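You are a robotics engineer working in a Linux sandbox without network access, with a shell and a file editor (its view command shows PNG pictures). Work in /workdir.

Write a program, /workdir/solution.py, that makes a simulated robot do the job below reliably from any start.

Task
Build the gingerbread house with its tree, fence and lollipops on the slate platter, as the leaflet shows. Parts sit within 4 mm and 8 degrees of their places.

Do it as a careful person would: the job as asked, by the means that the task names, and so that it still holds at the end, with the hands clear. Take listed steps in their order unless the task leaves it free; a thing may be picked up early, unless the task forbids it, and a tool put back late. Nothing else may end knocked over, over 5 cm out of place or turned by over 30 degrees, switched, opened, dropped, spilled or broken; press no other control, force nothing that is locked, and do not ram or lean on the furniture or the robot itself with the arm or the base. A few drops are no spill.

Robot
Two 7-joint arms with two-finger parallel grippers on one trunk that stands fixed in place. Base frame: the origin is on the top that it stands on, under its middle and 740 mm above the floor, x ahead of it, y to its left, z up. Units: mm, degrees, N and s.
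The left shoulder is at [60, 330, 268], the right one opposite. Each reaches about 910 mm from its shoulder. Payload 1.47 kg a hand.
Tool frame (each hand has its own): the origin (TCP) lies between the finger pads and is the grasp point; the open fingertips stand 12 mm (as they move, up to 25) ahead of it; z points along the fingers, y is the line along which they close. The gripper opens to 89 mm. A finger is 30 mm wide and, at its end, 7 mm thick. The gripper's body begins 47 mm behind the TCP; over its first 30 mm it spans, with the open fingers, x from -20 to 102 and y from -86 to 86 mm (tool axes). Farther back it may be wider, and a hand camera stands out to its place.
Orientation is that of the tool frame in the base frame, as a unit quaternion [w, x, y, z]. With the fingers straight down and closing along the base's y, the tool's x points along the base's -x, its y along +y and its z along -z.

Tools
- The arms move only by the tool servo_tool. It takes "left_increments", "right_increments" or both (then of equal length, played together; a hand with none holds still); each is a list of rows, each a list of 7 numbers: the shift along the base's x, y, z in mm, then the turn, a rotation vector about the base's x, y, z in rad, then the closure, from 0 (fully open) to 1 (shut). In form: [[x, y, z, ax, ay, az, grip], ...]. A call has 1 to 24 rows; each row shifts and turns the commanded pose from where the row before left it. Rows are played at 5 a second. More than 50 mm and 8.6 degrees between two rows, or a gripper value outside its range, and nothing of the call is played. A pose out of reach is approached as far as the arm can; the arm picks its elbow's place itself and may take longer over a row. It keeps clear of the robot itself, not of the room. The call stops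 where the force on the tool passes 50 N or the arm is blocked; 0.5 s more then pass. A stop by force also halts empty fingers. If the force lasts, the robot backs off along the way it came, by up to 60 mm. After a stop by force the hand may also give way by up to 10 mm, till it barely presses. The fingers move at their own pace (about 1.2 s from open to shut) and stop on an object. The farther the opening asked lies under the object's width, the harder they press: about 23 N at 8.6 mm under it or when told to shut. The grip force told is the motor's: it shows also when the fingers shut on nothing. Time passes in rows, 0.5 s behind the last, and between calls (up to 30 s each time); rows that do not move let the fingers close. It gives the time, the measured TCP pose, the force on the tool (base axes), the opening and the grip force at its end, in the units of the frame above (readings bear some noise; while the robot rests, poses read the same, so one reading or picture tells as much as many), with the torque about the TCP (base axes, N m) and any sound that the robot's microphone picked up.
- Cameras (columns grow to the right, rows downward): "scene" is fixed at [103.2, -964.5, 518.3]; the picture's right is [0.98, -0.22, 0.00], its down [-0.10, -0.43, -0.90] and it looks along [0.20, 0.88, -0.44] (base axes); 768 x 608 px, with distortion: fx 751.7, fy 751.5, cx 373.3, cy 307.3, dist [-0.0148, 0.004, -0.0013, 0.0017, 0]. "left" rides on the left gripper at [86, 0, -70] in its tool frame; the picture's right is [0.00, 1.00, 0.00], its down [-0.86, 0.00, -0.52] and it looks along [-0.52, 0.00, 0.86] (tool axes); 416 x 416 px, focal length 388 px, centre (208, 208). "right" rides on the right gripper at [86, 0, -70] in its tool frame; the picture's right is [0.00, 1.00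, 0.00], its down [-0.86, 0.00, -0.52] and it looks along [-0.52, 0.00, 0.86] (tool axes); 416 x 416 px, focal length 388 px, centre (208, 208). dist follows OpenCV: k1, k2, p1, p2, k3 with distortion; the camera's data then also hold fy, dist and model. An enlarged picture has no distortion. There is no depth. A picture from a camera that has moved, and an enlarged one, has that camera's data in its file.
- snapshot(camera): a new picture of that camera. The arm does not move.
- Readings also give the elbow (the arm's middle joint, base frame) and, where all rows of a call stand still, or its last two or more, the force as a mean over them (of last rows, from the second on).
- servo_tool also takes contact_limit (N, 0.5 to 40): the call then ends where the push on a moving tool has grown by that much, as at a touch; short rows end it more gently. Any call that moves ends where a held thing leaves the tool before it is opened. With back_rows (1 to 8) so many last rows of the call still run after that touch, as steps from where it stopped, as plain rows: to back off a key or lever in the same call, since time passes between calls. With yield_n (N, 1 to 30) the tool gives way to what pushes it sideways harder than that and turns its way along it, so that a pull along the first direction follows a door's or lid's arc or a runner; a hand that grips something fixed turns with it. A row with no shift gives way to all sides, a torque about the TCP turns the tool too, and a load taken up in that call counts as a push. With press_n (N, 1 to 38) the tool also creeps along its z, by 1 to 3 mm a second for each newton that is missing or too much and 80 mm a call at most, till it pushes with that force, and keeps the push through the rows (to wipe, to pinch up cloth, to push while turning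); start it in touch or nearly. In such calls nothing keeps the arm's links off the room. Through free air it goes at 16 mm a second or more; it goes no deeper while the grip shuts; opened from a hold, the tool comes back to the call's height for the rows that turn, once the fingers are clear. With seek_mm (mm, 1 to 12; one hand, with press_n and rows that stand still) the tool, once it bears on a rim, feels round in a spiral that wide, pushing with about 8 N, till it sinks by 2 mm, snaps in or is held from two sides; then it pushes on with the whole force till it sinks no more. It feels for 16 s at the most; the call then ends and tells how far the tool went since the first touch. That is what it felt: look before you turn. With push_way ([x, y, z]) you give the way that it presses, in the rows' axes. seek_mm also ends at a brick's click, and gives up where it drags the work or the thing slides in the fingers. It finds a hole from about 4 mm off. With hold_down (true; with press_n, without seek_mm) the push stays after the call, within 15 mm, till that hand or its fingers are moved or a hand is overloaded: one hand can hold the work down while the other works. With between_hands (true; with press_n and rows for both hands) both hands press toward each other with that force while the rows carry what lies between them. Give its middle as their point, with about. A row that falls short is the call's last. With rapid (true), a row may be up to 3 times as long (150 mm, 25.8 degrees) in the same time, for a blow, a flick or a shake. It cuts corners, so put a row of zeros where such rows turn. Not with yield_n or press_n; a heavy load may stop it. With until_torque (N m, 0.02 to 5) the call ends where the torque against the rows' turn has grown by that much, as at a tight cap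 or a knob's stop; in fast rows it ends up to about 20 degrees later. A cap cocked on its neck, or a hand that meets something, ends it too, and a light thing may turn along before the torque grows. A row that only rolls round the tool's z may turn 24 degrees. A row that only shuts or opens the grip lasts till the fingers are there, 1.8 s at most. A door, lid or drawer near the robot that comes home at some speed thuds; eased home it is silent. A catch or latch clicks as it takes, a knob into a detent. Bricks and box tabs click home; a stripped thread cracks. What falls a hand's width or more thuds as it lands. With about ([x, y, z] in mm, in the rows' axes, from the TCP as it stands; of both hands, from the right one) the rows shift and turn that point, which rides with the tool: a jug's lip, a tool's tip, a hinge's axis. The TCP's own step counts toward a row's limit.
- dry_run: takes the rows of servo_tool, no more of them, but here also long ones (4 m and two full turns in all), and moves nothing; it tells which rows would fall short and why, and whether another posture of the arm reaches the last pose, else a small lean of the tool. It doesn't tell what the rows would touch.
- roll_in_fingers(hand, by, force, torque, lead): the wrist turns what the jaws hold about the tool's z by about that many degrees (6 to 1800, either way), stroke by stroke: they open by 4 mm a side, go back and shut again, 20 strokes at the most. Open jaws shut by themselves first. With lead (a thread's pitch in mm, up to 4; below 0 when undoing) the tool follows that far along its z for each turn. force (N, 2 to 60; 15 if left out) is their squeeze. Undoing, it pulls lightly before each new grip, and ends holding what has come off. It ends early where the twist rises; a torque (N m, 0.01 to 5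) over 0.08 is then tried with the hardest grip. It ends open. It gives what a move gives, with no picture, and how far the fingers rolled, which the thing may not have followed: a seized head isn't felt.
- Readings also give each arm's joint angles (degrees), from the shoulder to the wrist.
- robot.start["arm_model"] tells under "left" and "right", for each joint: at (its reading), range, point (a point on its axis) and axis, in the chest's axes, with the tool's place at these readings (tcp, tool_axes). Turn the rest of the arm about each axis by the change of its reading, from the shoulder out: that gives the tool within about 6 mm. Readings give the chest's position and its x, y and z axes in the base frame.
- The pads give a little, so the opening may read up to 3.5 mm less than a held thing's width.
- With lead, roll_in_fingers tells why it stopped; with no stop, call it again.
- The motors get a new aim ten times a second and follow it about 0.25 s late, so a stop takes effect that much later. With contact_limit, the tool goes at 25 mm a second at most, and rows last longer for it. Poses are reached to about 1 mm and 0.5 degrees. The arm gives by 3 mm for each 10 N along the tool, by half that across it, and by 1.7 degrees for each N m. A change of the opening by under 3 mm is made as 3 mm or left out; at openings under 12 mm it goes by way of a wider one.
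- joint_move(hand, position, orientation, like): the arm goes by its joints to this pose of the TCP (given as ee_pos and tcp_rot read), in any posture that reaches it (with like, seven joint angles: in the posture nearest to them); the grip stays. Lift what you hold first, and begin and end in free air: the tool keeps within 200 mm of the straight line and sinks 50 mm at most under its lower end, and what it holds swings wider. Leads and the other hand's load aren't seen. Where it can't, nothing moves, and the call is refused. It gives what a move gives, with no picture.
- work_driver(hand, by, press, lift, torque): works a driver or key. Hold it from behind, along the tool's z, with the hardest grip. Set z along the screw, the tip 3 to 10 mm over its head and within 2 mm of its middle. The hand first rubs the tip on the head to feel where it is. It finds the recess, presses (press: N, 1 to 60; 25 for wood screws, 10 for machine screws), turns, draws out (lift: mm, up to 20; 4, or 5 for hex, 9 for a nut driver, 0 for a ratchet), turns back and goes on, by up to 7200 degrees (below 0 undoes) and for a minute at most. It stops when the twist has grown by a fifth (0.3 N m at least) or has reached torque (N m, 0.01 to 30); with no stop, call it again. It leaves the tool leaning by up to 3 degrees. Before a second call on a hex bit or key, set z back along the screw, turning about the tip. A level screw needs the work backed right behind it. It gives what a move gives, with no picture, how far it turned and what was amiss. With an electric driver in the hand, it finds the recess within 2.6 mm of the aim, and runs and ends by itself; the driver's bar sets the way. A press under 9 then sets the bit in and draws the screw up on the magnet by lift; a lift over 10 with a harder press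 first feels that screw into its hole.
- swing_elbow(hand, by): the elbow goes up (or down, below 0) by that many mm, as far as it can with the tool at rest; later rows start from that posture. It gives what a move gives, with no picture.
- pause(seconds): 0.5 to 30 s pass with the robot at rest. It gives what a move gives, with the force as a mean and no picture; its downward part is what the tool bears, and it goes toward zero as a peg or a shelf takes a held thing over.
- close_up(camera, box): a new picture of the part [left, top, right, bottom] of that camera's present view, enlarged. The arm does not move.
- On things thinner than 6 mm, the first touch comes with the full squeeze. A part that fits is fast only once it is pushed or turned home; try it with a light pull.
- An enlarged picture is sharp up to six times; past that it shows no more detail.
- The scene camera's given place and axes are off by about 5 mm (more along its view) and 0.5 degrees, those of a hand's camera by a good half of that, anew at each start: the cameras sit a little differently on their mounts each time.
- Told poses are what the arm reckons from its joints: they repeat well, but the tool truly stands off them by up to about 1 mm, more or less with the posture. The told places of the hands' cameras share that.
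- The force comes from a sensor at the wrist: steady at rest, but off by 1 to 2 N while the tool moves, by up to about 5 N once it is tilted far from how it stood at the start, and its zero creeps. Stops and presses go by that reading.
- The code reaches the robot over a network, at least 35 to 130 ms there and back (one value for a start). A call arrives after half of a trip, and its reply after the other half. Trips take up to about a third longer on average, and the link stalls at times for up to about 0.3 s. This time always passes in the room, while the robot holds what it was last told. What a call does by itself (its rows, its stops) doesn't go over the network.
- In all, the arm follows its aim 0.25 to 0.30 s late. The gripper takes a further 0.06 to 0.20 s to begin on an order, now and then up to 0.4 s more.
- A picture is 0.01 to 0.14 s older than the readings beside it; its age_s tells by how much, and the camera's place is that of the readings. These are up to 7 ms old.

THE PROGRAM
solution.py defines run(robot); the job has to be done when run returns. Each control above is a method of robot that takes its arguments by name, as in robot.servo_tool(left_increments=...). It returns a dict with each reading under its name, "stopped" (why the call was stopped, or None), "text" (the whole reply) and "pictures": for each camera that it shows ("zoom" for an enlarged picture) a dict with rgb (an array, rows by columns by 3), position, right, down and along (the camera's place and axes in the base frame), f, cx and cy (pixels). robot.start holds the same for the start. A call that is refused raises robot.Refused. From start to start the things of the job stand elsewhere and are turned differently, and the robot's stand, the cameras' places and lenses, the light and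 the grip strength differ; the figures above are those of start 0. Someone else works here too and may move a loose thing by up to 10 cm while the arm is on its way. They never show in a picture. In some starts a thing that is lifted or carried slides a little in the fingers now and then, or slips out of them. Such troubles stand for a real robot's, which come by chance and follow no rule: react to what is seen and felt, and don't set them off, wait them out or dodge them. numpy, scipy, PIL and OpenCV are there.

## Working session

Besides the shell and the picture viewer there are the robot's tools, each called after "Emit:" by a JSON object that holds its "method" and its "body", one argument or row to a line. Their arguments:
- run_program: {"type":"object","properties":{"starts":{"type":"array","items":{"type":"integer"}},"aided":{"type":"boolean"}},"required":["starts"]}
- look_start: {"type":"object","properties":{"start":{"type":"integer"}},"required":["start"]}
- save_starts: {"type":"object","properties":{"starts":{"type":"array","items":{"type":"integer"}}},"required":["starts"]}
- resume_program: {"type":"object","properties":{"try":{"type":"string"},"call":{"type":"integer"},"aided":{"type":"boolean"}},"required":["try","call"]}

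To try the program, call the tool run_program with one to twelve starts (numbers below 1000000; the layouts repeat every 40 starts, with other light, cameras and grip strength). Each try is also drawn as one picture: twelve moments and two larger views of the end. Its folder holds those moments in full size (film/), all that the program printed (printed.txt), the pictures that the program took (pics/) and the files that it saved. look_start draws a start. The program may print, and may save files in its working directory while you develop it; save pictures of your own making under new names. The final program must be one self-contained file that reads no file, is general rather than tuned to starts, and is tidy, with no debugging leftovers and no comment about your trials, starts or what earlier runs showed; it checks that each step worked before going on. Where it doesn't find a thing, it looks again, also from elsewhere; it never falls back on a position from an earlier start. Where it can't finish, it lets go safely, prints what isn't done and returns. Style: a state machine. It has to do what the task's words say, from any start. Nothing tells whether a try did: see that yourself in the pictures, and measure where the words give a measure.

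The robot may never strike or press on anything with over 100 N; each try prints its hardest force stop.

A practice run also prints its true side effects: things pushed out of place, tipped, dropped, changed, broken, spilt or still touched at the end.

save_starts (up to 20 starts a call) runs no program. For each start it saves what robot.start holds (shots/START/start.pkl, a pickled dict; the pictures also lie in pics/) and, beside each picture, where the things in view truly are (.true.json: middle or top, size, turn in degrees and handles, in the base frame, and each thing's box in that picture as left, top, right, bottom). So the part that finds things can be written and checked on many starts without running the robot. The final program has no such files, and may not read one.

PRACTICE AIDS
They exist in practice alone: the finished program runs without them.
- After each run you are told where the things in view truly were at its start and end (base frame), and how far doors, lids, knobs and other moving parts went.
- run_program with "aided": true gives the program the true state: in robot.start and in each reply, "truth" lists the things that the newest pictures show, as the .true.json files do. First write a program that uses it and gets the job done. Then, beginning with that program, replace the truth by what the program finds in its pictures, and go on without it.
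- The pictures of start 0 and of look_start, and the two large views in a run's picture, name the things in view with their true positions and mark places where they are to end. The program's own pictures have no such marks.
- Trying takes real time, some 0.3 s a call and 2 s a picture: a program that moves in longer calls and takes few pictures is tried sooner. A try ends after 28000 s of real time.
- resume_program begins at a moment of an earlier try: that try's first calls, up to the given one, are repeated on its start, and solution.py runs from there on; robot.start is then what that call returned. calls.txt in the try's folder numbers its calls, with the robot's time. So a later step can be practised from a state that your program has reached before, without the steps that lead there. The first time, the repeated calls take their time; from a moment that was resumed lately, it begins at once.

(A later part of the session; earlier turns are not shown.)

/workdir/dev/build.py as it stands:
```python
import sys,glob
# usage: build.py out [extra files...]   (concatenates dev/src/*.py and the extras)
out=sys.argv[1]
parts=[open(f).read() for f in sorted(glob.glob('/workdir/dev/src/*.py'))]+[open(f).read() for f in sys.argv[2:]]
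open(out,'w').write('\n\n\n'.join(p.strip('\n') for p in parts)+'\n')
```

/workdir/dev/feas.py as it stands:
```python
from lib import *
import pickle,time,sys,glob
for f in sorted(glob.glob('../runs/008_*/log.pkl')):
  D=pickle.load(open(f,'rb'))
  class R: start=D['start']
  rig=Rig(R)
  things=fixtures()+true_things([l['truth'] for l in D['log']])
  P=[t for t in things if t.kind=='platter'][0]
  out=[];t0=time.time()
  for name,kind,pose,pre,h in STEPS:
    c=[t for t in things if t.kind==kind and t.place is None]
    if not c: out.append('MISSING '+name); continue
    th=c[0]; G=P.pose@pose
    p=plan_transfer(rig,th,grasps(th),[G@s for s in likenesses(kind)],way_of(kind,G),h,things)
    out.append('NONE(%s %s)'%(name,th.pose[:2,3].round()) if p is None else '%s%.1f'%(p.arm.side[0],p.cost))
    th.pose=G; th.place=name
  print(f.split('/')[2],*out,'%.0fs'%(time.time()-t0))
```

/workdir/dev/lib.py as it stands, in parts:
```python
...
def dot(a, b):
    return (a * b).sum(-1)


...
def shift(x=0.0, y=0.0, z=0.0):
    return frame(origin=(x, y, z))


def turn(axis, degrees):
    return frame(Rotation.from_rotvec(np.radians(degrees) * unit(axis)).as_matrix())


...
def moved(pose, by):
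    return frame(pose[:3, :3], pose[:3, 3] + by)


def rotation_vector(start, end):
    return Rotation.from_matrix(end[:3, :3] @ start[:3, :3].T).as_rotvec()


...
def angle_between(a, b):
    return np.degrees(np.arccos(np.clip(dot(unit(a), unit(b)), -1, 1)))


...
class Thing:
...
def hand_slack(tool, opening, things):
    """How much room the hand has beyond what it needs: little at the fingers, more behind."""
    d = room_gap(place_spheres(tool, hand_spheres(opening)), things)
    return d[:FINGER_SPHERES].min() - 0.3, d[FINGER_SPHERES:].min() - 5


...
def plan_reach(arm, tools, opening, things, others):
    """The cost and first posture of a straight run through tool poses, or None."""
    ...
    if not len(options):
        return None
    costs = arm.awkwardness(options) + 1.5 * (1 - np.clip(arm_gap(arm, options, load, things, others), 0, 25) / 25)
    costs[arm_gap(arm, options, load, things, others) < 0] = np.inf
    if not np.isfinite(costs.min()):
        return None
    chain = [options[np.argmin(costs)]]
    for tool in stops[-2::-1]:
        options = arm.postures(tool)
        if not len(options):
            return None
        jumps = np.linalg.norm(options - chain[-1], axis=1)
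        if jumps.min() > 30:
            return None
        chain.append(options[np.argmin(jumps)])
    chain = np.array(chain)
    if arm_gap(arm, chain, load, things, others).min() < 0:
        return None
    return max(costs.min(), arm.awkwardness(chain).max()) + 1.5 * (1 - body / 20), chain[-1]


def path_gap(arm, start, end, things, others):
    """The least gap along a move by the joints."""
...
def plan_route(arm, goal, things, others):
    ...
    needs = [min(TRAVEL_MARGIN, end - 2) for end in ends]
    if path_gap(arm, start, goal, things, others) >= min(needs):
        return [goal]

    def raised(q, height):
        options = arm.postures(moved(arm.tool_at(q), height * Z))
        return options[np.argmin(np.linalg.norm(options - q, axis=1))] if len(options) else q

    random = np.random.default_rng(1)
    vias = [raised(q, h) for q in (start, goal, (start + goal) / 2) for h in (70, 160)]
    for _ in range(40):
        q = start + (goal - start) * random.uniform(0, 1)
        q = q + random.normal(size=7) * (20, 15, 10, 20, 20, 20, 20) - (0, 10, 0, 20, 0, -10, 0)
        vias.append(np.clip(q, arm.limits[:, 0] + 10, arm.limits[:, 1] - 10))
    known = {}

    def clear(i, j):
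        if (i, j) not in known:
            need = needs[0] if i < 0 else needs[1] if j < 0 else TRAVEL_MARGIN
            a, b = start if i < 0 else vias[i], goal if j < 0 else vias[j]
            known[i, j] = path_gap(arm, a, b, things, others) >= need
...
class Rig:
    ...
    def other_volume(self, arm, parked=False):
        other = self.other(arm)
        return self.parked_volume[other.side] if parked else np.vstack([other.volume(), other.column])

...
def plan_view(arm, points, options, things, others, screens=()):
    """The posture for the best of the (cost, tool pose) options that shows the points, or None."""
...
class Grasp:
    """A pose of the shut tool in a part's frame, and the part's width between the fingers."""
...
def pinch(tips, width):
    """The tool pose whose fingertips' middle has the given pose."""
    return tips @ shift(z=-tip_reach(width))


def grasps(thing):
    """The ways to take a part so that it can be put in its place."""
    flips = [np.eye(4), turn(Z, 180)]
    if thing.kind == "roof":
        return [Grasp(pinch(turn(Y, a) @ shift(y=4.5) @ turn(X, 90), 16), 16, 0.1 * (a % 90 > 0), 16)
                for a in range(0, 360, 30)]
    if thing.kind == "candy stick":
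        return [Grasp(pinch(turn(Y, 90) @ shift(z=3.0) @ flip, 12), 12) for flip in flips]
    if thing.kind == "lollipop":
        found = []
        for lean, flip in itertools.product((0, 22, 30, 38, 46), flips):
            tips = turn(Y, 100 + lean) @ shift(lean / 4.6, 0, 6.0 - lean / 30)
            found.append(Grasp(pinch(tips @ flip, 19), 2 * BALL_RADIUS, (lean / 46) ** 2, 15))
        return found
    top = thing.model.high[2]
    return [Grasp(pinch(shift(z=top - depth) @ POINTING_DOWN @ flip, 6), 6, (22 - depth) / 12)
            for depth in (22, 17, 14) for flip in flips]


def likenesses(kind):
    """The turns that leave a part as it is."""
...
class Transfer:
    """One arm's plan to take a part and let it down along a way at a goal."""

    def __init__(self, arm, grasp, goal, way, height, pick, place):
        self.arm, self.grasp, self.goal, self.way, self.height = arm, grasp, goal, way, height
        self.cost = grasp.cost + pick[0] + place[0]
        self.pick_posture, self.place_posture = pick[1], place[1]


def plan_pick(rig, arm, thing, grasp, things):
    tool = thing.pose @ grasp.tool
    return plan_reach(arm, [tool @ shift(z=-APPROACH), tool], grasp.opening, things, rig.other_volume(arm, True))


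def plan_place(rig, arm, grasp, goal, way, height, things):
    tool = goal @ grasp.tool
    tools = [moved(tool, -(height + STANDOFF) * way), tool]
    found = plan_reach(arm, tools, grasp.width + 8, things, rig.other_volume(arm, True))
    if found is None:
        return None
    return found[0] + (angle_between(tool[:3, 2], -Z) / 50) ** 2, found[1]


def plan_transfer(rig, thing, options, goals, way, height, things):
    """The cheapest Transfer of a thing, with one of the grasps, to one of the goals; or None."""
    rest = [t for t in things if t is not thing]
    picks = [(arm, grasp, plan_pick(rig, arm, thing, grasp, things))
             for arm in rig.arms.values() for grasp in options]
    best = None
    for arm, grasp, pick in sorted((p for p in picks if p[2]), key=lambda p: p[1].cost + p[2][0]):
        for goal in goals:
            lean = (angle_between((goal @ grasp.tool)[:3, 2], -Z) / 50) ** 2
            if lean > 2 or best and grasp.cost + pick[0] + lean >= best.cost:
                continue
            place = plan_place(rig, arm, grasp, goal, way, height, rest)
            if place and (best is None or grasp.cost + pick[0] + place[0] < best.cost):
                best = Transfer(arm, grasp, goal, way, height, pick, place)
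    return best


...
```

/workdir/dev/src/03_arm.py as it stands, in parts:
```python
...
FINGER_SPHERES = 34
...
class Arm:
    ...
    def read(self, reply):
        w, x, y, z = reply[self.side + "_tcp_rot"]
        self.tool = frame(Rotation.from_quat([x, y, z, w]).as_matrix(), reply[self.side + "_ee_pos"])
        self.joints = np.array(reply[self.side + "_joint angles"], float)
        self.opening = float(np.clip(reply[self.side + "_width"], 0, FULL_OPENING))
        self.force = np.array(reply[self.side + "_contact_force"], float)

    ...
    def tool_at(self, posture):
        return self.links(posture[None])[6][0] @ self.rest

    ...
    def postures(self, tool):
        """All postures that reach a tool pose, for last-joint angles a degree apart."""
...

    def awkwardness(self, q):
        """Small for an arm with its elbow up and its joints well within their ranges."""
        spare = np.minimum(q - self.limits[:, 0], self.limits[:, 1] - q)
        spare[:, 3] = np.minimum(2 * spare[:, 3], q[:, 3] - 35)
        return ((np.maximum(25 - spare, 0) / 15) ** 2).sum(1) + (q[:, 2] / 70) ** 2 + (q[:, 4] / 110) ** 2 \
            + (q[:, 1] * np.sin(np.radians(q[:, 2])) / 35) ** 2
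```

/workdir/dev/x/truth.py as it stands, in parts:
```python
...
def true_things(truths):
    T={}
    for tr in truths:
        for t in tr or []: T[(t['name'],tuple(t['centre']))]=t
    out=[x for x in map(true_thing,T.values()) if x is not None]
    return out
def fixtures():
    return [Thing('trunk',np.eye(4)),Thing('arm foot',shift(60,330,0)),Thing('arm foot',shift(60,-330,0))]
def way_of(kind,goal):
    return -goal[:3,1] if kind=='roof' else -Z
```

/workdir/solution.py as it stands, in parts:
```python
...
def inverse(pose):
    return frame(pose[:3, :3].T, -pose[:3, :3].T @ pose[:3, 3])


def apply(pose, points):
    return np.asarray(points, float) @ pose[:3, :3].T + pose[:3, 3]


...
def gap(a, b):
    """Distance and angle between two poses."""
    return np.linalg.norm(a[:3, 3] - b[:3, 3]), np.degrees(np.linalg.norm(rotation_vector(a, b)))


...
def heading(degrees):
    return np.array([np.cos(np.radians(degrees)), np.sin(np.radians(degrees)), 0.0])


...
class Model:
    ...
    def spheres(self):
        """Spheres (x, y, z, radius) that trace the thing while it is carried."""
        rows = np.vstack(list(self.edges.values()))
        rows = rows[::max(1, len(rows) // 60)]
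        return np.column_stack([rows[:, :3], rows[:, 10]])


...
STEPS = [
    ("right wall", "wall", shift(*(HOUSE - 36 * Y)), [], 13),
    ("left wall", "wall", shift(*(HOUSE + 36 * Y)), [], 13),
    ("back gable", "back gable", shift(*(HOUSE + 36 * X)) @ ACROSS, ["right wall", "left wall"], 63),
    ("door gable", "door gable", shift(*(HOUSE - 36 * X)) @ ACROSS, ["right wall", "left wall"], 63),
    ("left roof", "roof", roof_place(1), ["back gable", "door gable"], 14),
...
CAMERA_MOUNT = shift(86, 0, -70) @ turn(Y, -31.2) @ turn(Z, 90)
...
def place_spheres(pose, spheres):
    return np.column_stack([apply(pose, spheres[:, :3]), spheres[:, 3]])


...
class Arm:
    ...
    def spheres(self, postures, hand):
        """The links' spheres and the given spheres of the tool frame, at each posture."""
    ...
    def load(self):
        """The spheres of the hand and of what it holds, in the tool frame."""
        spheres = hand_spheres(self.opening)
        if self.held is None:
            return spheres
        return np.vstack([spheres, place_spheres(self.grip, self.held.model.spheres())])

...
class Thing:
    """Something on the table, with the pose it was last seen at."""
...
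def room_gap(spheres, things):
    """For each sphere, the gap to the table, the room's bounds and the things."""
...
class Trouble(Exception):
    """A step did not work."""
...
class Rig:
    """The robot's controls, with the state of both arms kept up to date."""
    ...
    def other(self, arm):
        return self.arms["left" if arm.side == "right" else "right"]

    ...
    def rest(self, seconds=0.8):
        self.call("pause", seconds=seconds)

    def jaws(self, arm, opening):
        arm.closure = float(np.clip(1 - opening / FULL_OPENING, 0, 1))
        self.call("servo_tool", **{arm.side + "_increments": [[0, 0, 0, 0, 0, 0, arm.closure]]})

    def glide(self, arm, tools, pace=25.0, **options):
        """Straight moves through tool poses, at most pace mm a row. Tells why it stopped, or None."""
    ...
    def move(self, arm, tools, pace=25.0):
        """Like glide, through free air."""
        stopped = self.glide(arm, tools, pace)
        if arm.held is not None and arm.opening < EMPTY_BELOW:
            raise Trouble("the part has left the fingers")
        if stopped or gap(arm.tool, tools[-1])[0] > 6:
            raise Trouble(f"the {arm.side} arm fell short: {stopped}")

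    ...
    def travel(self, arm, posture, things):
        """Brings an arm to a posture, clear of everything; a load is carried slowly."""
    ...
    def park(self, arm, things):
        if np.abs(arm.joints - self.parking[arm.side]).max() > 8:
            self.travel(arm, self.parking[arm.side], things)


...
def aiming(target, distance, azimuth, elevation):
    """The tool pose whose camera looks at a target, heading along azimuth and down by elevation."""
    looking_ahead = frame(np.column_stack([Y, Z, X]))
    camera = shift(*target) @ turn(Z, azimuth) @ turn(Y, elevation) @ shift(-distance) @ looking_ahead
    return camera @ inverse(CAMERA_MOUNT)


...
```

```bash
cd /workdir; python3 - <<'E'
s=open('dev/src/03_arm.py').read()
s=s.replace('''    def awkwardness(self, q):''','''    def follow(self, posture, tool):
        """The posture that the arm comes to from this one at a nearby tool pose, or None."""
        for _ in range(12):
            links = np.array(self.links(posture[None]))[:, 0]
            now = links[6] @ self.rest
            error = np.concatenate([(tool - now)[:3, 3] / 300, rotation_vector(now, tool)])
            if np.abs(error).max() < 1e-3:
                return posture if (np.abs(posture - self.limits.mean(1)) < np.ptp(self.limits, 1) / 2 - 3).all() else None
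            axes = dot(links[:, :3, :3], self.axes[:, None])
            points = dot(links[:, :3, :3], self.points[:, None]) + links[:, :3, 3]
            effect = np.hstack([np.cross(axes, now[:3, 3] - points) / 300, axes])
            step = effect @ np.linalg.solve(effect.T @ effect + 2e-3 * np.eye(6), error)
            posture = posture + np.degrees(step) * min(1, 0.3 / np.abs(step).max())
        return None

    def awkwardness(self, q):''')
open('dev/src/03_arm.py','w').write(s)
s=open('dev/src/04_scene.py').read()
s=s.replace('''        options = arm.postures(tool)
        if not len(options):
            return None
        jumps = np.linalg.norm(options - chain[-1], axis=1)
        if jumps.min() > 30:
            return None
        chain.append(options[np.argmin(jumps)])
''','''        chain.append(arm.follow(chain[-1], tool))
        if chain[-1] is None:
            return None
''')
s=s.replace('''    def raised(q, height):
        options = arm.postures(moved(arm.tool_at(q), height * Z))
        return options[np.argmin(np.linalg.norm(options - q, axis=1))] if len(options) else q

    random = np.random.default_rng(1)
    vias = [raised(q, h) for q in (start, goal, (start + goal) / 2) for h in (70, 160)]
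''','''    random = np.random.default_rng(1)
    vias = [arm.follow(q, moved(arm.tool_at(q), height * Z))
            for q in (start, goal, (start + goal) / 2) for height in (30, 70, 160)]
    vias = [q for q in vias if q is not None]
''')
s=s.replace("d[FINGER_SPHERES:].min() - 5","d[FINGER_SPHERES:].min() - 4")
open('dev/src/04_scene.py','w').write(s)
s=open('dev/src/09_plan.py').read()
s=s.replace('''        return [Grasp(pinch(turn(Y, a) @ shift(y=4.5) @ turn(X, 90), 16), 16, 0.1 * (a % 90 > 0), 16)
                for a in range(0, 360, 30)]''','''        return [Grasp(pinch(turn(Y, a) @ shift(y=4.5 + abs(lean) / 5) @ turn(X, 90) @ turn(Y, lean), 16), 16,
                      0.1 * (a % 90 > 0) + abs(lean) / 4, 16) for a in range(0, 360, 30) for lean in (0, -12, 12)]''')
s=s.replace('''    picks = [(arm, grasp, plan_pick(rig, arm, thing, grasp, things))
             for arm in rig.arms.values() for grasp in options]
    best = None
    for arm, grasp, pick in sorted((p for p in picks if p[2]), key=lambda p: p[1].cost + p[2][0]):
        for goal in goals:
            lean = (angle_between((goal @ grasp.tool)[:3, 2], -Z) / 50) ** 2
            if lean > 2 or best and grasp.cost + pick[0] + lean >= best.cost:
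                continue
            place = plan_place(rig, arm, grasp, goal, way, height, rest)
            if place and (best is None or grasp.cost + pick[0] + place[0] < best.cost):
                best = Transfer(arm, grasp, goal, way, height, pick, place)
    return best
''','''    best, limit = None, np.inf
    for grasp, arm in itertools.product(sorted(options, key=lambda g: g.cost), rig.arms.values()):
        leans = [(angle_between((goal @ grasp.tool)[:3, 2], -Z) / 50) ** 2 for goal in goals]
        if min(leans) > 2 or grasp.cost + min(leans) >= limit:
            continue
        pick = plan_pick(rig, arm, thing, grasp, things)
        for goal, lean in zip(goals, leans):
            if pick and lean <= 2 and grasp.cost + pick[0] + lean < limit:
                place = plan_place(rig, arm, grasp, goal, way, height, rest)
                if place and grasp.cost + pick[0] + lean + place[0] < limit:
                    best = Transfer(arm, grasp, goal, way, height, pick[1], place[1])
                    limit = grasp.cost + pick[0] + lean + place[0] - 0.05
                    best.cost = limit
    return best
''')
s=s.replace('''    found = plan_reach(arm, tools, grasp.width + 8, things, rig.other_volume(arm, True))
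    if found is None:
        return None
    return found[0] + (angle_between(tool[:3, 2], -Z) / 50) ** 2, found[1]
''','''    return plan_reach(arm, tools, grasp.width + 8, things, rig.other_volume(arm, True))
''')
s=s.replace('''height, pick, place):''','''height, pick_posture, place_posture):''').replace('''        self.cost = grasp.cost + pick[0] + place[0]
        self.pick_posture, self.place_posture = pick[1], place[1]''','''        self.pick_posture, self.place_posture = pick_posture, place_posture''')
open('dev/src/09_plan.py','w').write(s)
E
sed -i 's/np.ptp(self.limits, 1)/np.ptp(self.limits, axis=1)/' dev/src/03_arm.py
python3 dev/build.py dev/lib.py dev/x/truth.py; cd dev; python3 feas.py
```

```text
008_start0 l0.4 l1.8 l0.2 l0.2 r1.5 l2.7 l-0.0 r1.1 r1.4 r1.6 l1.8 r0.2 5s
008_start1 l0.4 l1.8 l0.2 l0.2 r3.6 l4.0 l-0.0 r1.0 r1.4 r1.8 r2.1 r0.2 5s
008_start10 r0.5 l1.8 r0.2 r0.2 l0.6 r3.6 r2.9 r1.0 r0.6 l1.6 r2.2 r0.2 5s
008_start12 r0.4 l1.8 r0.2 l0.2 r0.5 r3.4 l-0.0 r1.0 r0.6 r2.2 r2.9 r0.2 5s
008_start13 l0.4 l1.8 l0.2 l0.2 r0.6 l3.5 l-0.0 r1.0 r0.7 l2.8 NONE(right lollipop [ 432. -278.]) r0.2 5s
008_start14 r0.4 l1.8 r0.2 r0.2 l0.7 r3.7 l1.2 r1.1 r0.6 r2.6 r4.0 r0.2 5s
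008_start18 r0.4 l1.8 r0.2 l0.2 r0.6 r3.3 r2.9 r1.0 r0.6 NONE(left lollipop [ 342. -464.]) r3.0 r0.2 4s
008_start2 l0.4 l1.7 l0.2 l0.2 r0.5 l3.3 l-0.0 l1.0 r0.6 NONE(left lollipop [119.  42.]) l2.6 l0.2 5s
008_start26 l0.4 l1.7 l0.2 l0.2 r0.5 l0.5 l-0.0 r1.0 r0.6 r1.9 r2.7 r0.2 4s
008_start29 l0.4 l1.8 l0.2 l0.2 r0.5 l3.3 l-0.0 r1.0 r0.6 r1.9 NONE(right lollipop [ 71. -20.]) r0.2 4s
008_start3 l0.4 r1.8 l0.2 l0.2 r0.5 l1.1 l-0.0 r1.1 r0.6 l1.4 r4.4 r0.2 4s
008_start8 l0.4 l1.8 l0.2 l0.2 r0.5 l0.6 l-0.0 r1.0 r0.6 l1.8 r2.6 r0.2 3s
```

```bash
cd /workdir; cat > dev/x/aided.py <<'E'
import pickle, time
def run(robot):
    rig=Rig(robot); log=[]
    try: work(robot,rig,log)
    finally: pickle.dump(dict(start=robot.start,log=log),open('log.pkl','wb'))
def work(robot,rig,log):
    things=fixtures()+[Thing("leaflet",shift(420,-100,0)@turn(Y,36)),Thing("leaflet",shift(420,-400,0)@turn(Y,36))]
    def shoot(arm,name,box=None,rest=True):
        if rest: rig.rest()
        r=robot.snapshot(camera=arm.side) if box is None else robot.close_up(camera=arm.side,box=box)
        p=list(r['pictures'].values())[0]
        log.append(dict(name=name,side=arm.side,picture=p,truth=r.get('truth'),tools={s:a.tool for s,a in rig.arms.items()},joints={s:a.joints for s,a in rig.arms.items()},openings={s:a.opening for s,a in rig.arms.items()},
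            things=[(t.kind,t.pose.copy(),t.place) for t in things],held={s:(None if a.held is None else things.index(a.held),a.grip) for s,a in rig.arms.items()}))
        return r.get('truth') or []
    def free(): return [t for t in things if all(t is not a.held for a in rig.arms.values())]
    def view(arm,target,points,opts,name,half=None):
        c,q=plan_view(arm,points,opts,free(),rig.other_volume(arm),[a.held for a in rig.arms.values() if a.held is not None])
        if q is None: print('[no view]',end=''); return []
        rig.travel(arm,q,free())
        box=None
        if half:
            d=np.linalg.norm((arm.tool@CAMERA_MOUNT)[:3,3]-target); h=int(min(208,388*half/d)); box=[208-h,208-h,208+h,208+h]
        return shoot(arm,name,box)
    def seen(tr,th,near=None):
        c=[x for x in map(true_thing,tr) if x is not None and x.kind==th.kind]
        ref=th.truth['centre'] if near is None else near
        others=[t for t in things if t.kind==th.kind and t is not th]
        c=[x for x in c if not any(np.linalg.norm(np.subtract(x.truth['centre'],o.truth['centre']))<6 for o in others)]
        return min(c,key=lambda x:np.linalg.norm(np.subtract(x.truth['centre'],ref))) if c else None
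    for a in rig.arms.values(): rig.park(a,things)
    trs=[]
    for side,spots in (("left",[(200,110),(440,90)]),("right",[(200,-190),(440,-200),(440,-500),(210,-520)])):
        arm=rig.arms[side]
        for x,y in spots: trs.append(view(arm,None,np.array([[x,y,200.]]),[(0,aiming((x,y,0),490,0,90 if x<300 else 85))],'survey'))
        rig.park(arm,things)
    things[:]=fixtures()+true_things(trs)
    P=[t for t in things if t.kind=='platter'][0]
    for arm in rig.arms.values():
        c=P.pose[:3,3]+10*Z
        for want in (-70,70):
            view(arm,c,c[None]+30*Z,[(abs(az-want)/60+abs(el-65)/40,aiming(c,290,az,el)) for az in range(-180,180,20) for el in (45,55,65,80)],'platter')
        rig.park(arm,things)
    done=set()
    for name,kind,pose,pre,h in STEPS:
      for attempt in range(2):
        c=[t for t in things if t.kind==kind and t.place is None]
        if not c: break
        th=min(c,key=lambda t:t.pose[0,3] if kind=='wall' else 0); G=P.pose@pose
        way=way_of(kind,G); goals=[G@s for s in likenesses(kind)]
        p=plan_transfer(rig,th,grasps(th),goals,way,h,things)
        if p is None: print(name,'NO PLAN'); th.place='skip'; break
        arm=p.arm; obs=rig.other(arm); print(name,arm.side[0],end=' ')
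        try:
            rig.park(obs,things)
            rig.travel(arm,p.pick_posture,things)
            if arm.opening<80: rig.jaws(arm,89)
            tr=shoot(arm,'approach '+name)
            s=seen(tr,th)
            for o in things:
                if hasattr(o,'truth') and o.place is None and o is not th:
                    so=seen(tr,o)
                    if so is not None and 3<np.linalg.norm(np.subtract(so.truth['centre'],o.truth['centre']))<120:
                        print('OTHER MOVED',o.kind,o.truth['centre'],so.truth['centre'],so.truth['yaw']-o.truth['yaw'],end=' '); o.pose,o.truth=so.pose,so.truth
            if s is None or np.linalg.norm(np.subtract(s.truth['centre'],th.truth['centre']))>3:
                if s is None:
                    c0=th.middle; s=seen(view(arm,c0,c0[None]+30*Z,[(abs(el-90)/40,aiming(c0,400,az,el)) for az in range(-180,180,30) for el in (60,75,90)],'moved '+name),th)
                print('MOVED',th.truth['centre'],s and s.truth['centre'],s and s.truth['yaw']-th.truth['yaw'])
                if s is not None: th.pose,th.truth=s.pose,s.truth
                continue
            tool=th.pose@p.grasp.tool
            rig.jaws(arm,p.grasp.opening)
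            rig.move(arm,[tool@shift(z=-30)])
            st=rig.glide(arm,[tool],4,contact_limit=5)
            if st: print('TOUCH %.1f'%gap(arm.tool,tool)[0],end=' ')
            rig.jaws(arm,0); print('w%.1f'%arm.opening,end=' ')
            if arm.opening<2.5:
                tr=shoot(arm,'missed '+name); s=seen(tr,th); print('MISSED',th.truth['centre'],s and s.truth['centre']); rig.jaws(arm,40); rig.move(arm,[tool@shift(z=-70)])
                if s is not None: th.pose,th.truth=s.pose,s.truth
                continue
            arm.held,arm.grip=th,inverse(arm.tool)@th.pose
            home=arm.tool.copy(); home_q=arm.joints.copy(); centre_in=apply(inverse(arm.tool),th.truth['centre'])
            phase='lift'; t0=time.time()
            lift=next((z for z in range(30,130,10) if room_gap(place_spheres(moved(home,z*Z),arm.load()),free()).min()>=20),60)
            rig.move(arm,[moved(home,lift*Z)],12); up_q=arm.joints.copy()
            phase='carry'
            rig.travel(arm,p.place_posture,free())
            hover=moved(p.goal@inverse(arm.grip),-h*way)
            phase='hover'
            rig.move(arm,[hover],8)
            th.pose=arm.tool@arm.grip
            shoot(arm,'hover own '+name)
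            pts=apply(th.pose,th.model.spheres()[:,:3]); mid=(th.middle+apply(p.goal,(th.model.low+th.model.high)/2))/2
            pts=np.vstack([pts,apply(P.pose,P.model.spheres()[::2,:3])+4*Z]); pts=pts[np.linalg.norm(pts-mid,axis=1)<100]
            opts=[(2*(1-abs(dot(heading(az),arm.tool[:3,1])))+abs(el-30)/40+d/400,aiming(mid,d,az,el)) for az in range(-180,180,20) for el in (20,30,45,60) for d in (240,320)]
            tr=view(obs,mid,pts,opts,'hover obs '+name,95)
            rig.rest(0.5)
            if arm.opening<2.5: raise Trouble('left at hover')
            s=seen(tr or log[-1]['truth'],th,apply(arm.tool,centre_in))
            d=np.zeros(3)
            if s is not None:
                d=np.array(s.truth['centre'])-apply(arm.tool,centre_in)
                if kind=='lollipop': d=np.array(s.truth['centre'])-apply(th.pose,(0,0,-16.5))
                if kind=='roof': d=np.zeros(3)
                print('slide',(d@arm.tool[:3,:3]).round(1),'tilt',s.truth['tilt'],'w%.1f'%arm.opening,end=' ')
            if not all(x in done for x in pre):
                phase='back'; rig.park(obs,free()); rig.move(arm,[moved(hover,-15*way)]); rig.travel(arm,up_q,free()); rig.glide(arm,[home],3,contact_limit=4); rig.jaws(arm,p.grasp.opening); th.pose=arm.tool@arm.grip; arm.held=None
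                rig.move(arm,[arm.tool@shift(z=-70)]); print('put back'); th.place='skip'; break
            if np.linalg.norm(d)>1.5: hover=moved(hover,-d); rig.move(arm,[hover],4)
            phase='insert'
            end=moved(hover,(h+(3 if kind!='lollipop' else 6))*way)
            st=rig.glide(arm,[end],1.3,contact_limit=4)
            print('depth %.1f'%(dot(arm.tool[:3,3]-hover[:3,3],way)-h),'F',arm.force.round(0),(st or '')[:12],end=' ')
            if arm.opening<2.5: raise Trouble('left at insert')
            rig.move(arm,[moved(arm.tool,-1.0*way)])
            shoot(obs,'seated obs '+name,rest=False)
            rig.jaws(arm,p.grasp.width+8); arm.held=None; th.pose=p.goal; th.place=name
            rig.move(arm,[arm.tool@shift(z=-70)],12)
            rig.jaws(arm,89)
            tr=shoot(arm,'placed '+name); s=seen(tr,th,th.middle)
            if s is not None:
                th.truth=s.truth; print('at',apply(inverse(P.pose),s.truth['centre']).round(1),'yaw',(s.truth['yaw']-P.truth['yaw'])%180,'tilt',s.truth['tilt'],end=' ')
                if np.linalg.norm(np.array(s.truth['centre'])-th.middle)<8: done.add(name)
            print(); break
        except Trouble as e:
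            if arm.held is None: print('TROUBLE',e); th.place='skip'; break
            at=arm.tool[:3,3].copy(); print('DROP in',phase,e,'tool from home',(at-home[:3,3]).round(),end=' ')
            if arm.opening>2.5: print('STILL HELD'); return
            arm.held=None; rig.rest(1.0); shoot(arm,'dropped '+name)
            rig.jaws(arm,89); rig.move(arm,[moved(arm.tool,60*Z)]); rig.park(obs,free())
            c0=np.array([at[0],at[1],10.]); s=None
            for want,wel in ((0,90),(60,50),(-60,50)):
                tr=view(arm,c0,c0[None]+30*Z,[(abs(az-want)/60+abs(el-wel)/20,aiming(c0,330,az,el)) for az in range(-180,180,30) for el in (50,60,75,90)],'lost '+name)
                s=seen(tr,th,c0) or s
            print('->',s and (s.truth['centre'],s.truth['size'],s.truth['yaw'],s.truth['tilt'],s.truth['foot_top_z']))
            if s is not None and (s.truth['tilt']<4 or kind=='lollipop'): th.pose,th.truth=s.pose,s.truth
            else:
                th.place='skip'; th.pose=shift(0,0,-300)
                if s is not None: th.truth=s.truth
                break
    for a in rig.arms.values(): rig.park(a,things)
E
python3 dev/build.py solution.py dev/x/truth.py dev/x/aided.py
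```

```text
(no output)
```

Emit:
{"method": "run_program", "body": {
  "starts": [0,3],
  "aided": true
}}

```text
start 0: the program ran to its end; ended at 180 s after 101 calls; force stops 0; side effects: house back is still touched; picture: runs/009_start0/film.png
truly, at the start (base frame, mm): slate platter middle [383.0, -109.0, 12.0], turned -90.0 degrees; gingerbread side wall middle [360.0, 117.0, 36.0], turned -96.0 degrees; gingerbread side wall middle [398.0, 113.0, 36.0], turned -96.0 degrees; gingerbread door gable middle [435.0, 108.0, 52.0], turned -96.0 degrees; gingerbread back gable middle [473.0, 104.0, 52.0], turned -96.0 degrees; gingerbread roof panel middle [109.0, 56.0, 11.0], turned -175.0 degrees; gingerbread roof panel middle [233.0, -358.0, 11.0], turned 91.0 degrees; striped candy stick middle [215.0, -131.0, 12.0], turned -21.0 degrees; forked tree biscuit middle [424.0, -332.0, 37.0], turned -90.0 degrees; pointed tree biscuit middle [462.0, -332.0, 45.0], turned -90.0 degrees; fence biscuit middle [386.0, -332.0, 26.0], turned -90.0 degrees; orange lollipop middle [489.0, -454.0, 6.0], turned 160.0 degrees; orange lollipop middle [217.0, -240.0, 6.0], turned 144.0 degrees; gingerbread leaflet middle [626.0, -91.0, 133.0], turned -86.0 degrees; wall biscuit holder middle [416.0, 110.0, 9.0], turned -96.0 degrees; stick rest middle [215.0, -131.0, 6.0], turned -111.0 degrees
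truly, at the end (base frame, mm): slate platter middle [383.0, -109.0, 12.0], turned -90.0 degrees; gingerbread side wall middle [401.0, -100.0, 40.0], turned 0.0 degrees; gingerbread side wall middle [229.0, 102.0, 3.0], turned 143.0 degrees; gingerbread door gable middle [435.0, 108.0, 52.0], turned -96.0 degrees; gingerbread back gable middle [437.0, -64.0, 117.0], turned 90.0 degrees; gingerbread roof panel middle [109.0, 56.0, 11.0], turned -175.0 degrees; gingerbread roof panel middle [233.0, -358.0, 11.0], turned 91.0 degrees; striped candy stick middle [215.0, -131.0, 12.0], turned -21.0 degrees; forked tree biscuit middle [424.0, -332.0, 37.0], turned -90.0 degrees; pointed tree biscuit middle [462.0, -332.0, 45.0], turned -90.0 degrees; fence biscuit middle [386.0, -332.0, 26.0], turned -90.0 degrees; orange lollipop middle [489.0, -454.0, 6.0], turned 160.0 degrees; orange lollipop middle [217.0, -240.0, 6.0], turned 144.0 degrees; gingerbread leaflet middle [626.0, -91.0, 133.0], turned -86.0 degrees; wall biscuit holder middle [416.0, 110.0, 9.0], turned -96.0 degrees; stick rest middle [215.0, -131.0, 6.0], turned -111.0 degrees
right wall l w5.1 slide [-0.1  1.1  4.7] tilt 0 w5.1 depth -1.9 F [ 0. -0.  0.] stopped in r at [18.  9. 40.] yaw 90.0 tilt 0 
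left wall l w5.4 DROP in carry the part has left the fingers tool from home [-102.  -31.  161.] -> ([229.0, 102.0, 3.0], [100.0, 6.0, 56.0], 143.0, 90, [0.0, 6.0])
back gable l w5.1 DROP in hover no free way for the right arm tool from home [ -36. -167.   65.] STILL HELD

start 3: the program ran to its end; ended at 136 s after 75 calls; force stops 0; side effects: house side is still touched; picture: runs/009_start3/film.png
truly, at the start (base frame, mm): slate platter middle [404.0, -117.0, 12.0], turned -99.0 degrees; gingerbread side wall middle [357.0, 139.0, 36.0], turned -89.0 degrees; gingerbread side wall middle [395.0, 140.0, 36.0], turned -89.0 degrees; gingerbread door gable middle [433.0, 141.0, 52.0], turned -89.0 degrees; gingerbread back gable middle [471.0, 141.0, 52.0], turned -89.0 degrees; gingerbread roof panel middle [238.0, 152.0, 11.0], turned 73.0 degrees; gingerbread roof panel middle [201.0, -239.0, 11.0], turned 148.0 degrees; striped candy stick middle [233.0, 3.0, 12.0], turned -8.0 degrees; forked tree biscuit middle [384.0, -375.0, 37.0], turned -83.0 degrees; pointed tree biscuit middle [422.0, -371.0, 45.0], turned -83.0 degrees; fence biscuit middle [346.0, -380.0, 26.0], turned -83.0 degrees; orange lollipop middle [111.0, -98.0, 6.0], turned 51.0 degrees; orange lollipop middle [238.0, -361.0, 6.0], turned -64.0 degrees; gingerbread leaflet middle [626.0, -97.0, 133.0], turned -89.0 degrees; garden biscuit holder middle [365.0, -377.0, 12.0], turned -83.0 degrees; wall biscuit holder middle [414.0, 140.0, 9.0], turned -89.0 degrees
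truly, at the end (base frame, mm): slate platter middle [404.0, -117.0, 12.0], turned -99.0 degrees; gingerbread side wall middle [423.0, -112.0, 40.0], turned -9.0 degrees; gingerbread side wall middle [435.0, -39.0, 51.0], turned -9.0 degrees; gingerbread door gable middle [433.0, 141.0, 52.0], turned -89.0 degrees; gingerbread back gable middle [471.0, 141.0, 52.0], turned -89.0 degrees; gingerbread roof panel middle [238.0, 152.0, 11.0], turned 73.0 degrees; gingerbread roof panel middle [201.0, -239.0, 11.0], turned 148.0 degrees; striped candy stick middle [233.0, 3.0, 12.0], turned -8.0 degrees; forked tree biscuit middle [384.0, -375.0, 37.0], turned -83.0 degrees; pointed tree biscuit middle [422.0, -371.0, 45.0], turned -83.0 degrees; fence biscuit middle [346.0, -380.0, 26.0], turned -83.0 degrees; orange lollipop middle [111.0, -98.0, 6.0], turned 51.0 degrees; orange lollipop middle [238.0, -361.0, 6.0], turned -64.0 degrees; gingerbread leaflet middle [626.0, -97.0, 133.0], turned -89.0 degrees; wall biscuit holder middle [414.0, 140.0, 9.0], turned -89.0 degrees; stick rest middle [233.0, 3.0, 6.0], turned -98.0 degrees
right wall l w5.2 slide [ 1.3 -2.   0.3] tilt 0 w5.2 depth -2.1 F [-0.  1.  1.] stopped in r at [18.   7.9 40. ] yaw 90.0 tilt 0 
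left wall r w5.2 DROP in hover no free way for the left arm tool from home [  40. -179.   15.] STILL HELD
```

```bash
cd /workdir; cat > dev/showlog.py <<'E'
import sys,pickle,cv2,numpy as np,re
ims=[]
name=sys.argv[1]
for f in sys.argv[3:]:
    L=pickle.load(open(f'/workdir/runs/{f}/log.pkl','rb'))['log']
    for i,l in enumerate(L):
        if re.search(name,l['name']):
            im=l['picture']['rgb'][:,:,::-1].copy()
            cv2.putText(im,f"{f[-7:]} {i} {l['name']}",(3,14),0,0.45,(255,255,0),1); ims.append(im)
c=int(sys.argv[2])
while len(ims)%c: ims.append(np.zeros_like(ims[0]))
cv2.imwrite('/workdir/dev/m1.png',np.vstack([np.hstack(ims[i:i+c]) for i in range(0,len(ims),c)]))
print(len(ims))
E
python3 dev/showlog.py 'wall|gable' 5 009_start0 009_start3
```

```text
20
```

View /workdir/dev/m1.png

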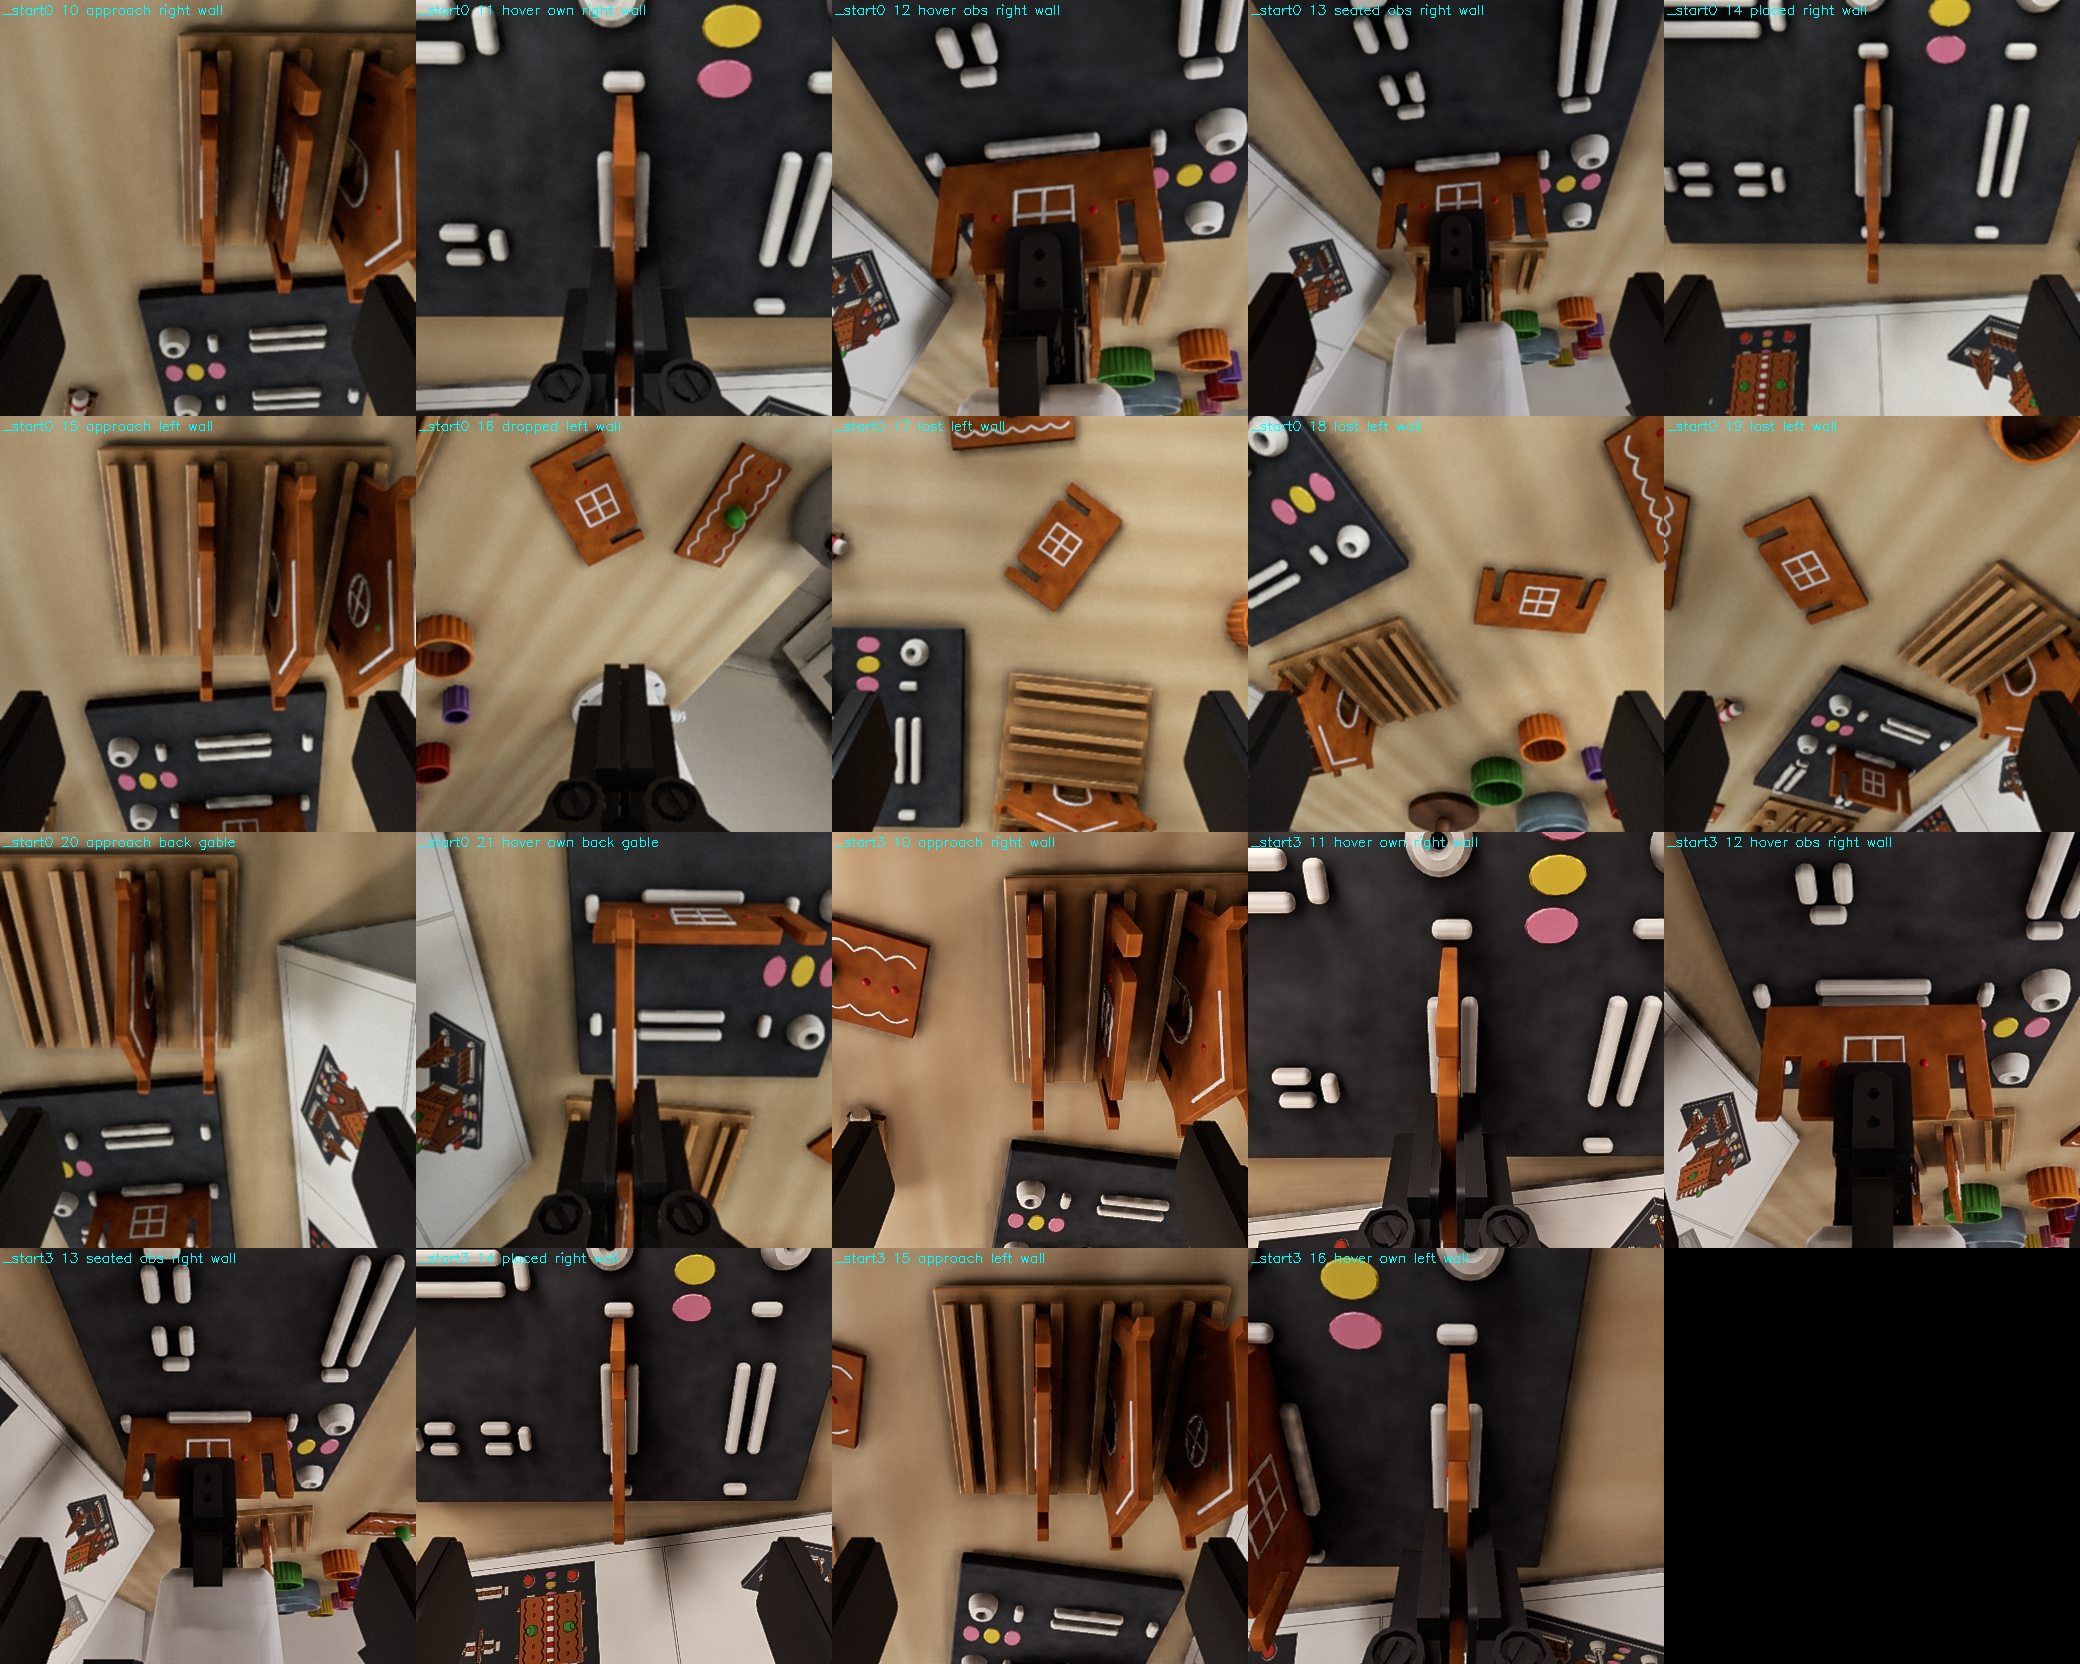

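```bash
cd /workdir/dev; cat >> x/truth.py <<'E'
def restore(D,i):
    l=D['log'][i]
    class R: start=D['start']
    rig=Rig(R)
    things=[]
    for k,p,pl in l.get('things',[]):
        t=Thing(k,p); t.place=pl; things.append(t)
    for s,a in rig.arms.items():
        a.tool,a.joints,a.opening=l['tools'][s],l['joints'][s],l['openings'][s]
        if 'held' in l and l['held'][s][0] is not None: a.held,a.grip=things[l['held'][s][0]],l['held'][s][1]
    return rig,things,l
E
python3 build.py lib.py x/truth.py; python3 - <<'E'
from lib import *
import pickle
for f,i in (('009_start0',21),('009_start3',16)):
    D=pickle.load(open(f'../runs/{f}/log.pkl','rb'))
    rig,things,l=restore(D,i)
    arm=rig.arms[l['side']]; obs=rig.other(arm); th=arm.held
    free=[t for t in things if t is not th]
    mid=th.middle-20*Z; pts=apply(th.pose,th.model.spheres()[:,:3])
    opts=[(2*(1-abs(dot(heading(az),arm.tool[:3,1])))+abs(el-30)/40+d/400,aiming(mid,d,az,el)) for az in range(-180,180,20) for el in (20,30,45,60) for d in (240,320)]
    c,q=plan_view(obs,pts,opts,free,rig.other_volume(obs),[th])
    print(arm.joints,obs.joints,q.round(),c,obs.tool_at(q)[:3,3].round())
    o=rig.other_volume(obs)
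    print([round(path_gap(obs,x,x,free,o)) for x in np.linspace(obs.joints,q,12)],path_gap(obs,obs.joints,q,free,o))
E
```

```text
[ 25.2  19.3  23.5 105.1  -9.2  57.5 -37.2] [-3.820e+01 -3.120e+01 -1.000e-01  1.174e+02 -2.000e-01  9.370e+01
 -2.830e+01] [ 51. -12.   8. 139. -34.  52. -80.] 2.854995130143447 [344. -30. 197.]
[50, 54, 59, 60, 64, 70, 65, 11, -13, -34, -13, 38] -38.316012244968014
[  33.9   12.8    4.   126.6   -1.8   40.5 -132.1] [ -6.5 -31.5  -1.9 117.4  -1.2  94.1 -18. ] [ 83.  30. -15. 101. -32.  67. -53.] 3.5276983265693804 [ 347. -114.  112.]
[40, 58, 79, 80, 90, 86, 27, -29, -60, -61, -41, 22] -61.05477851945528
```

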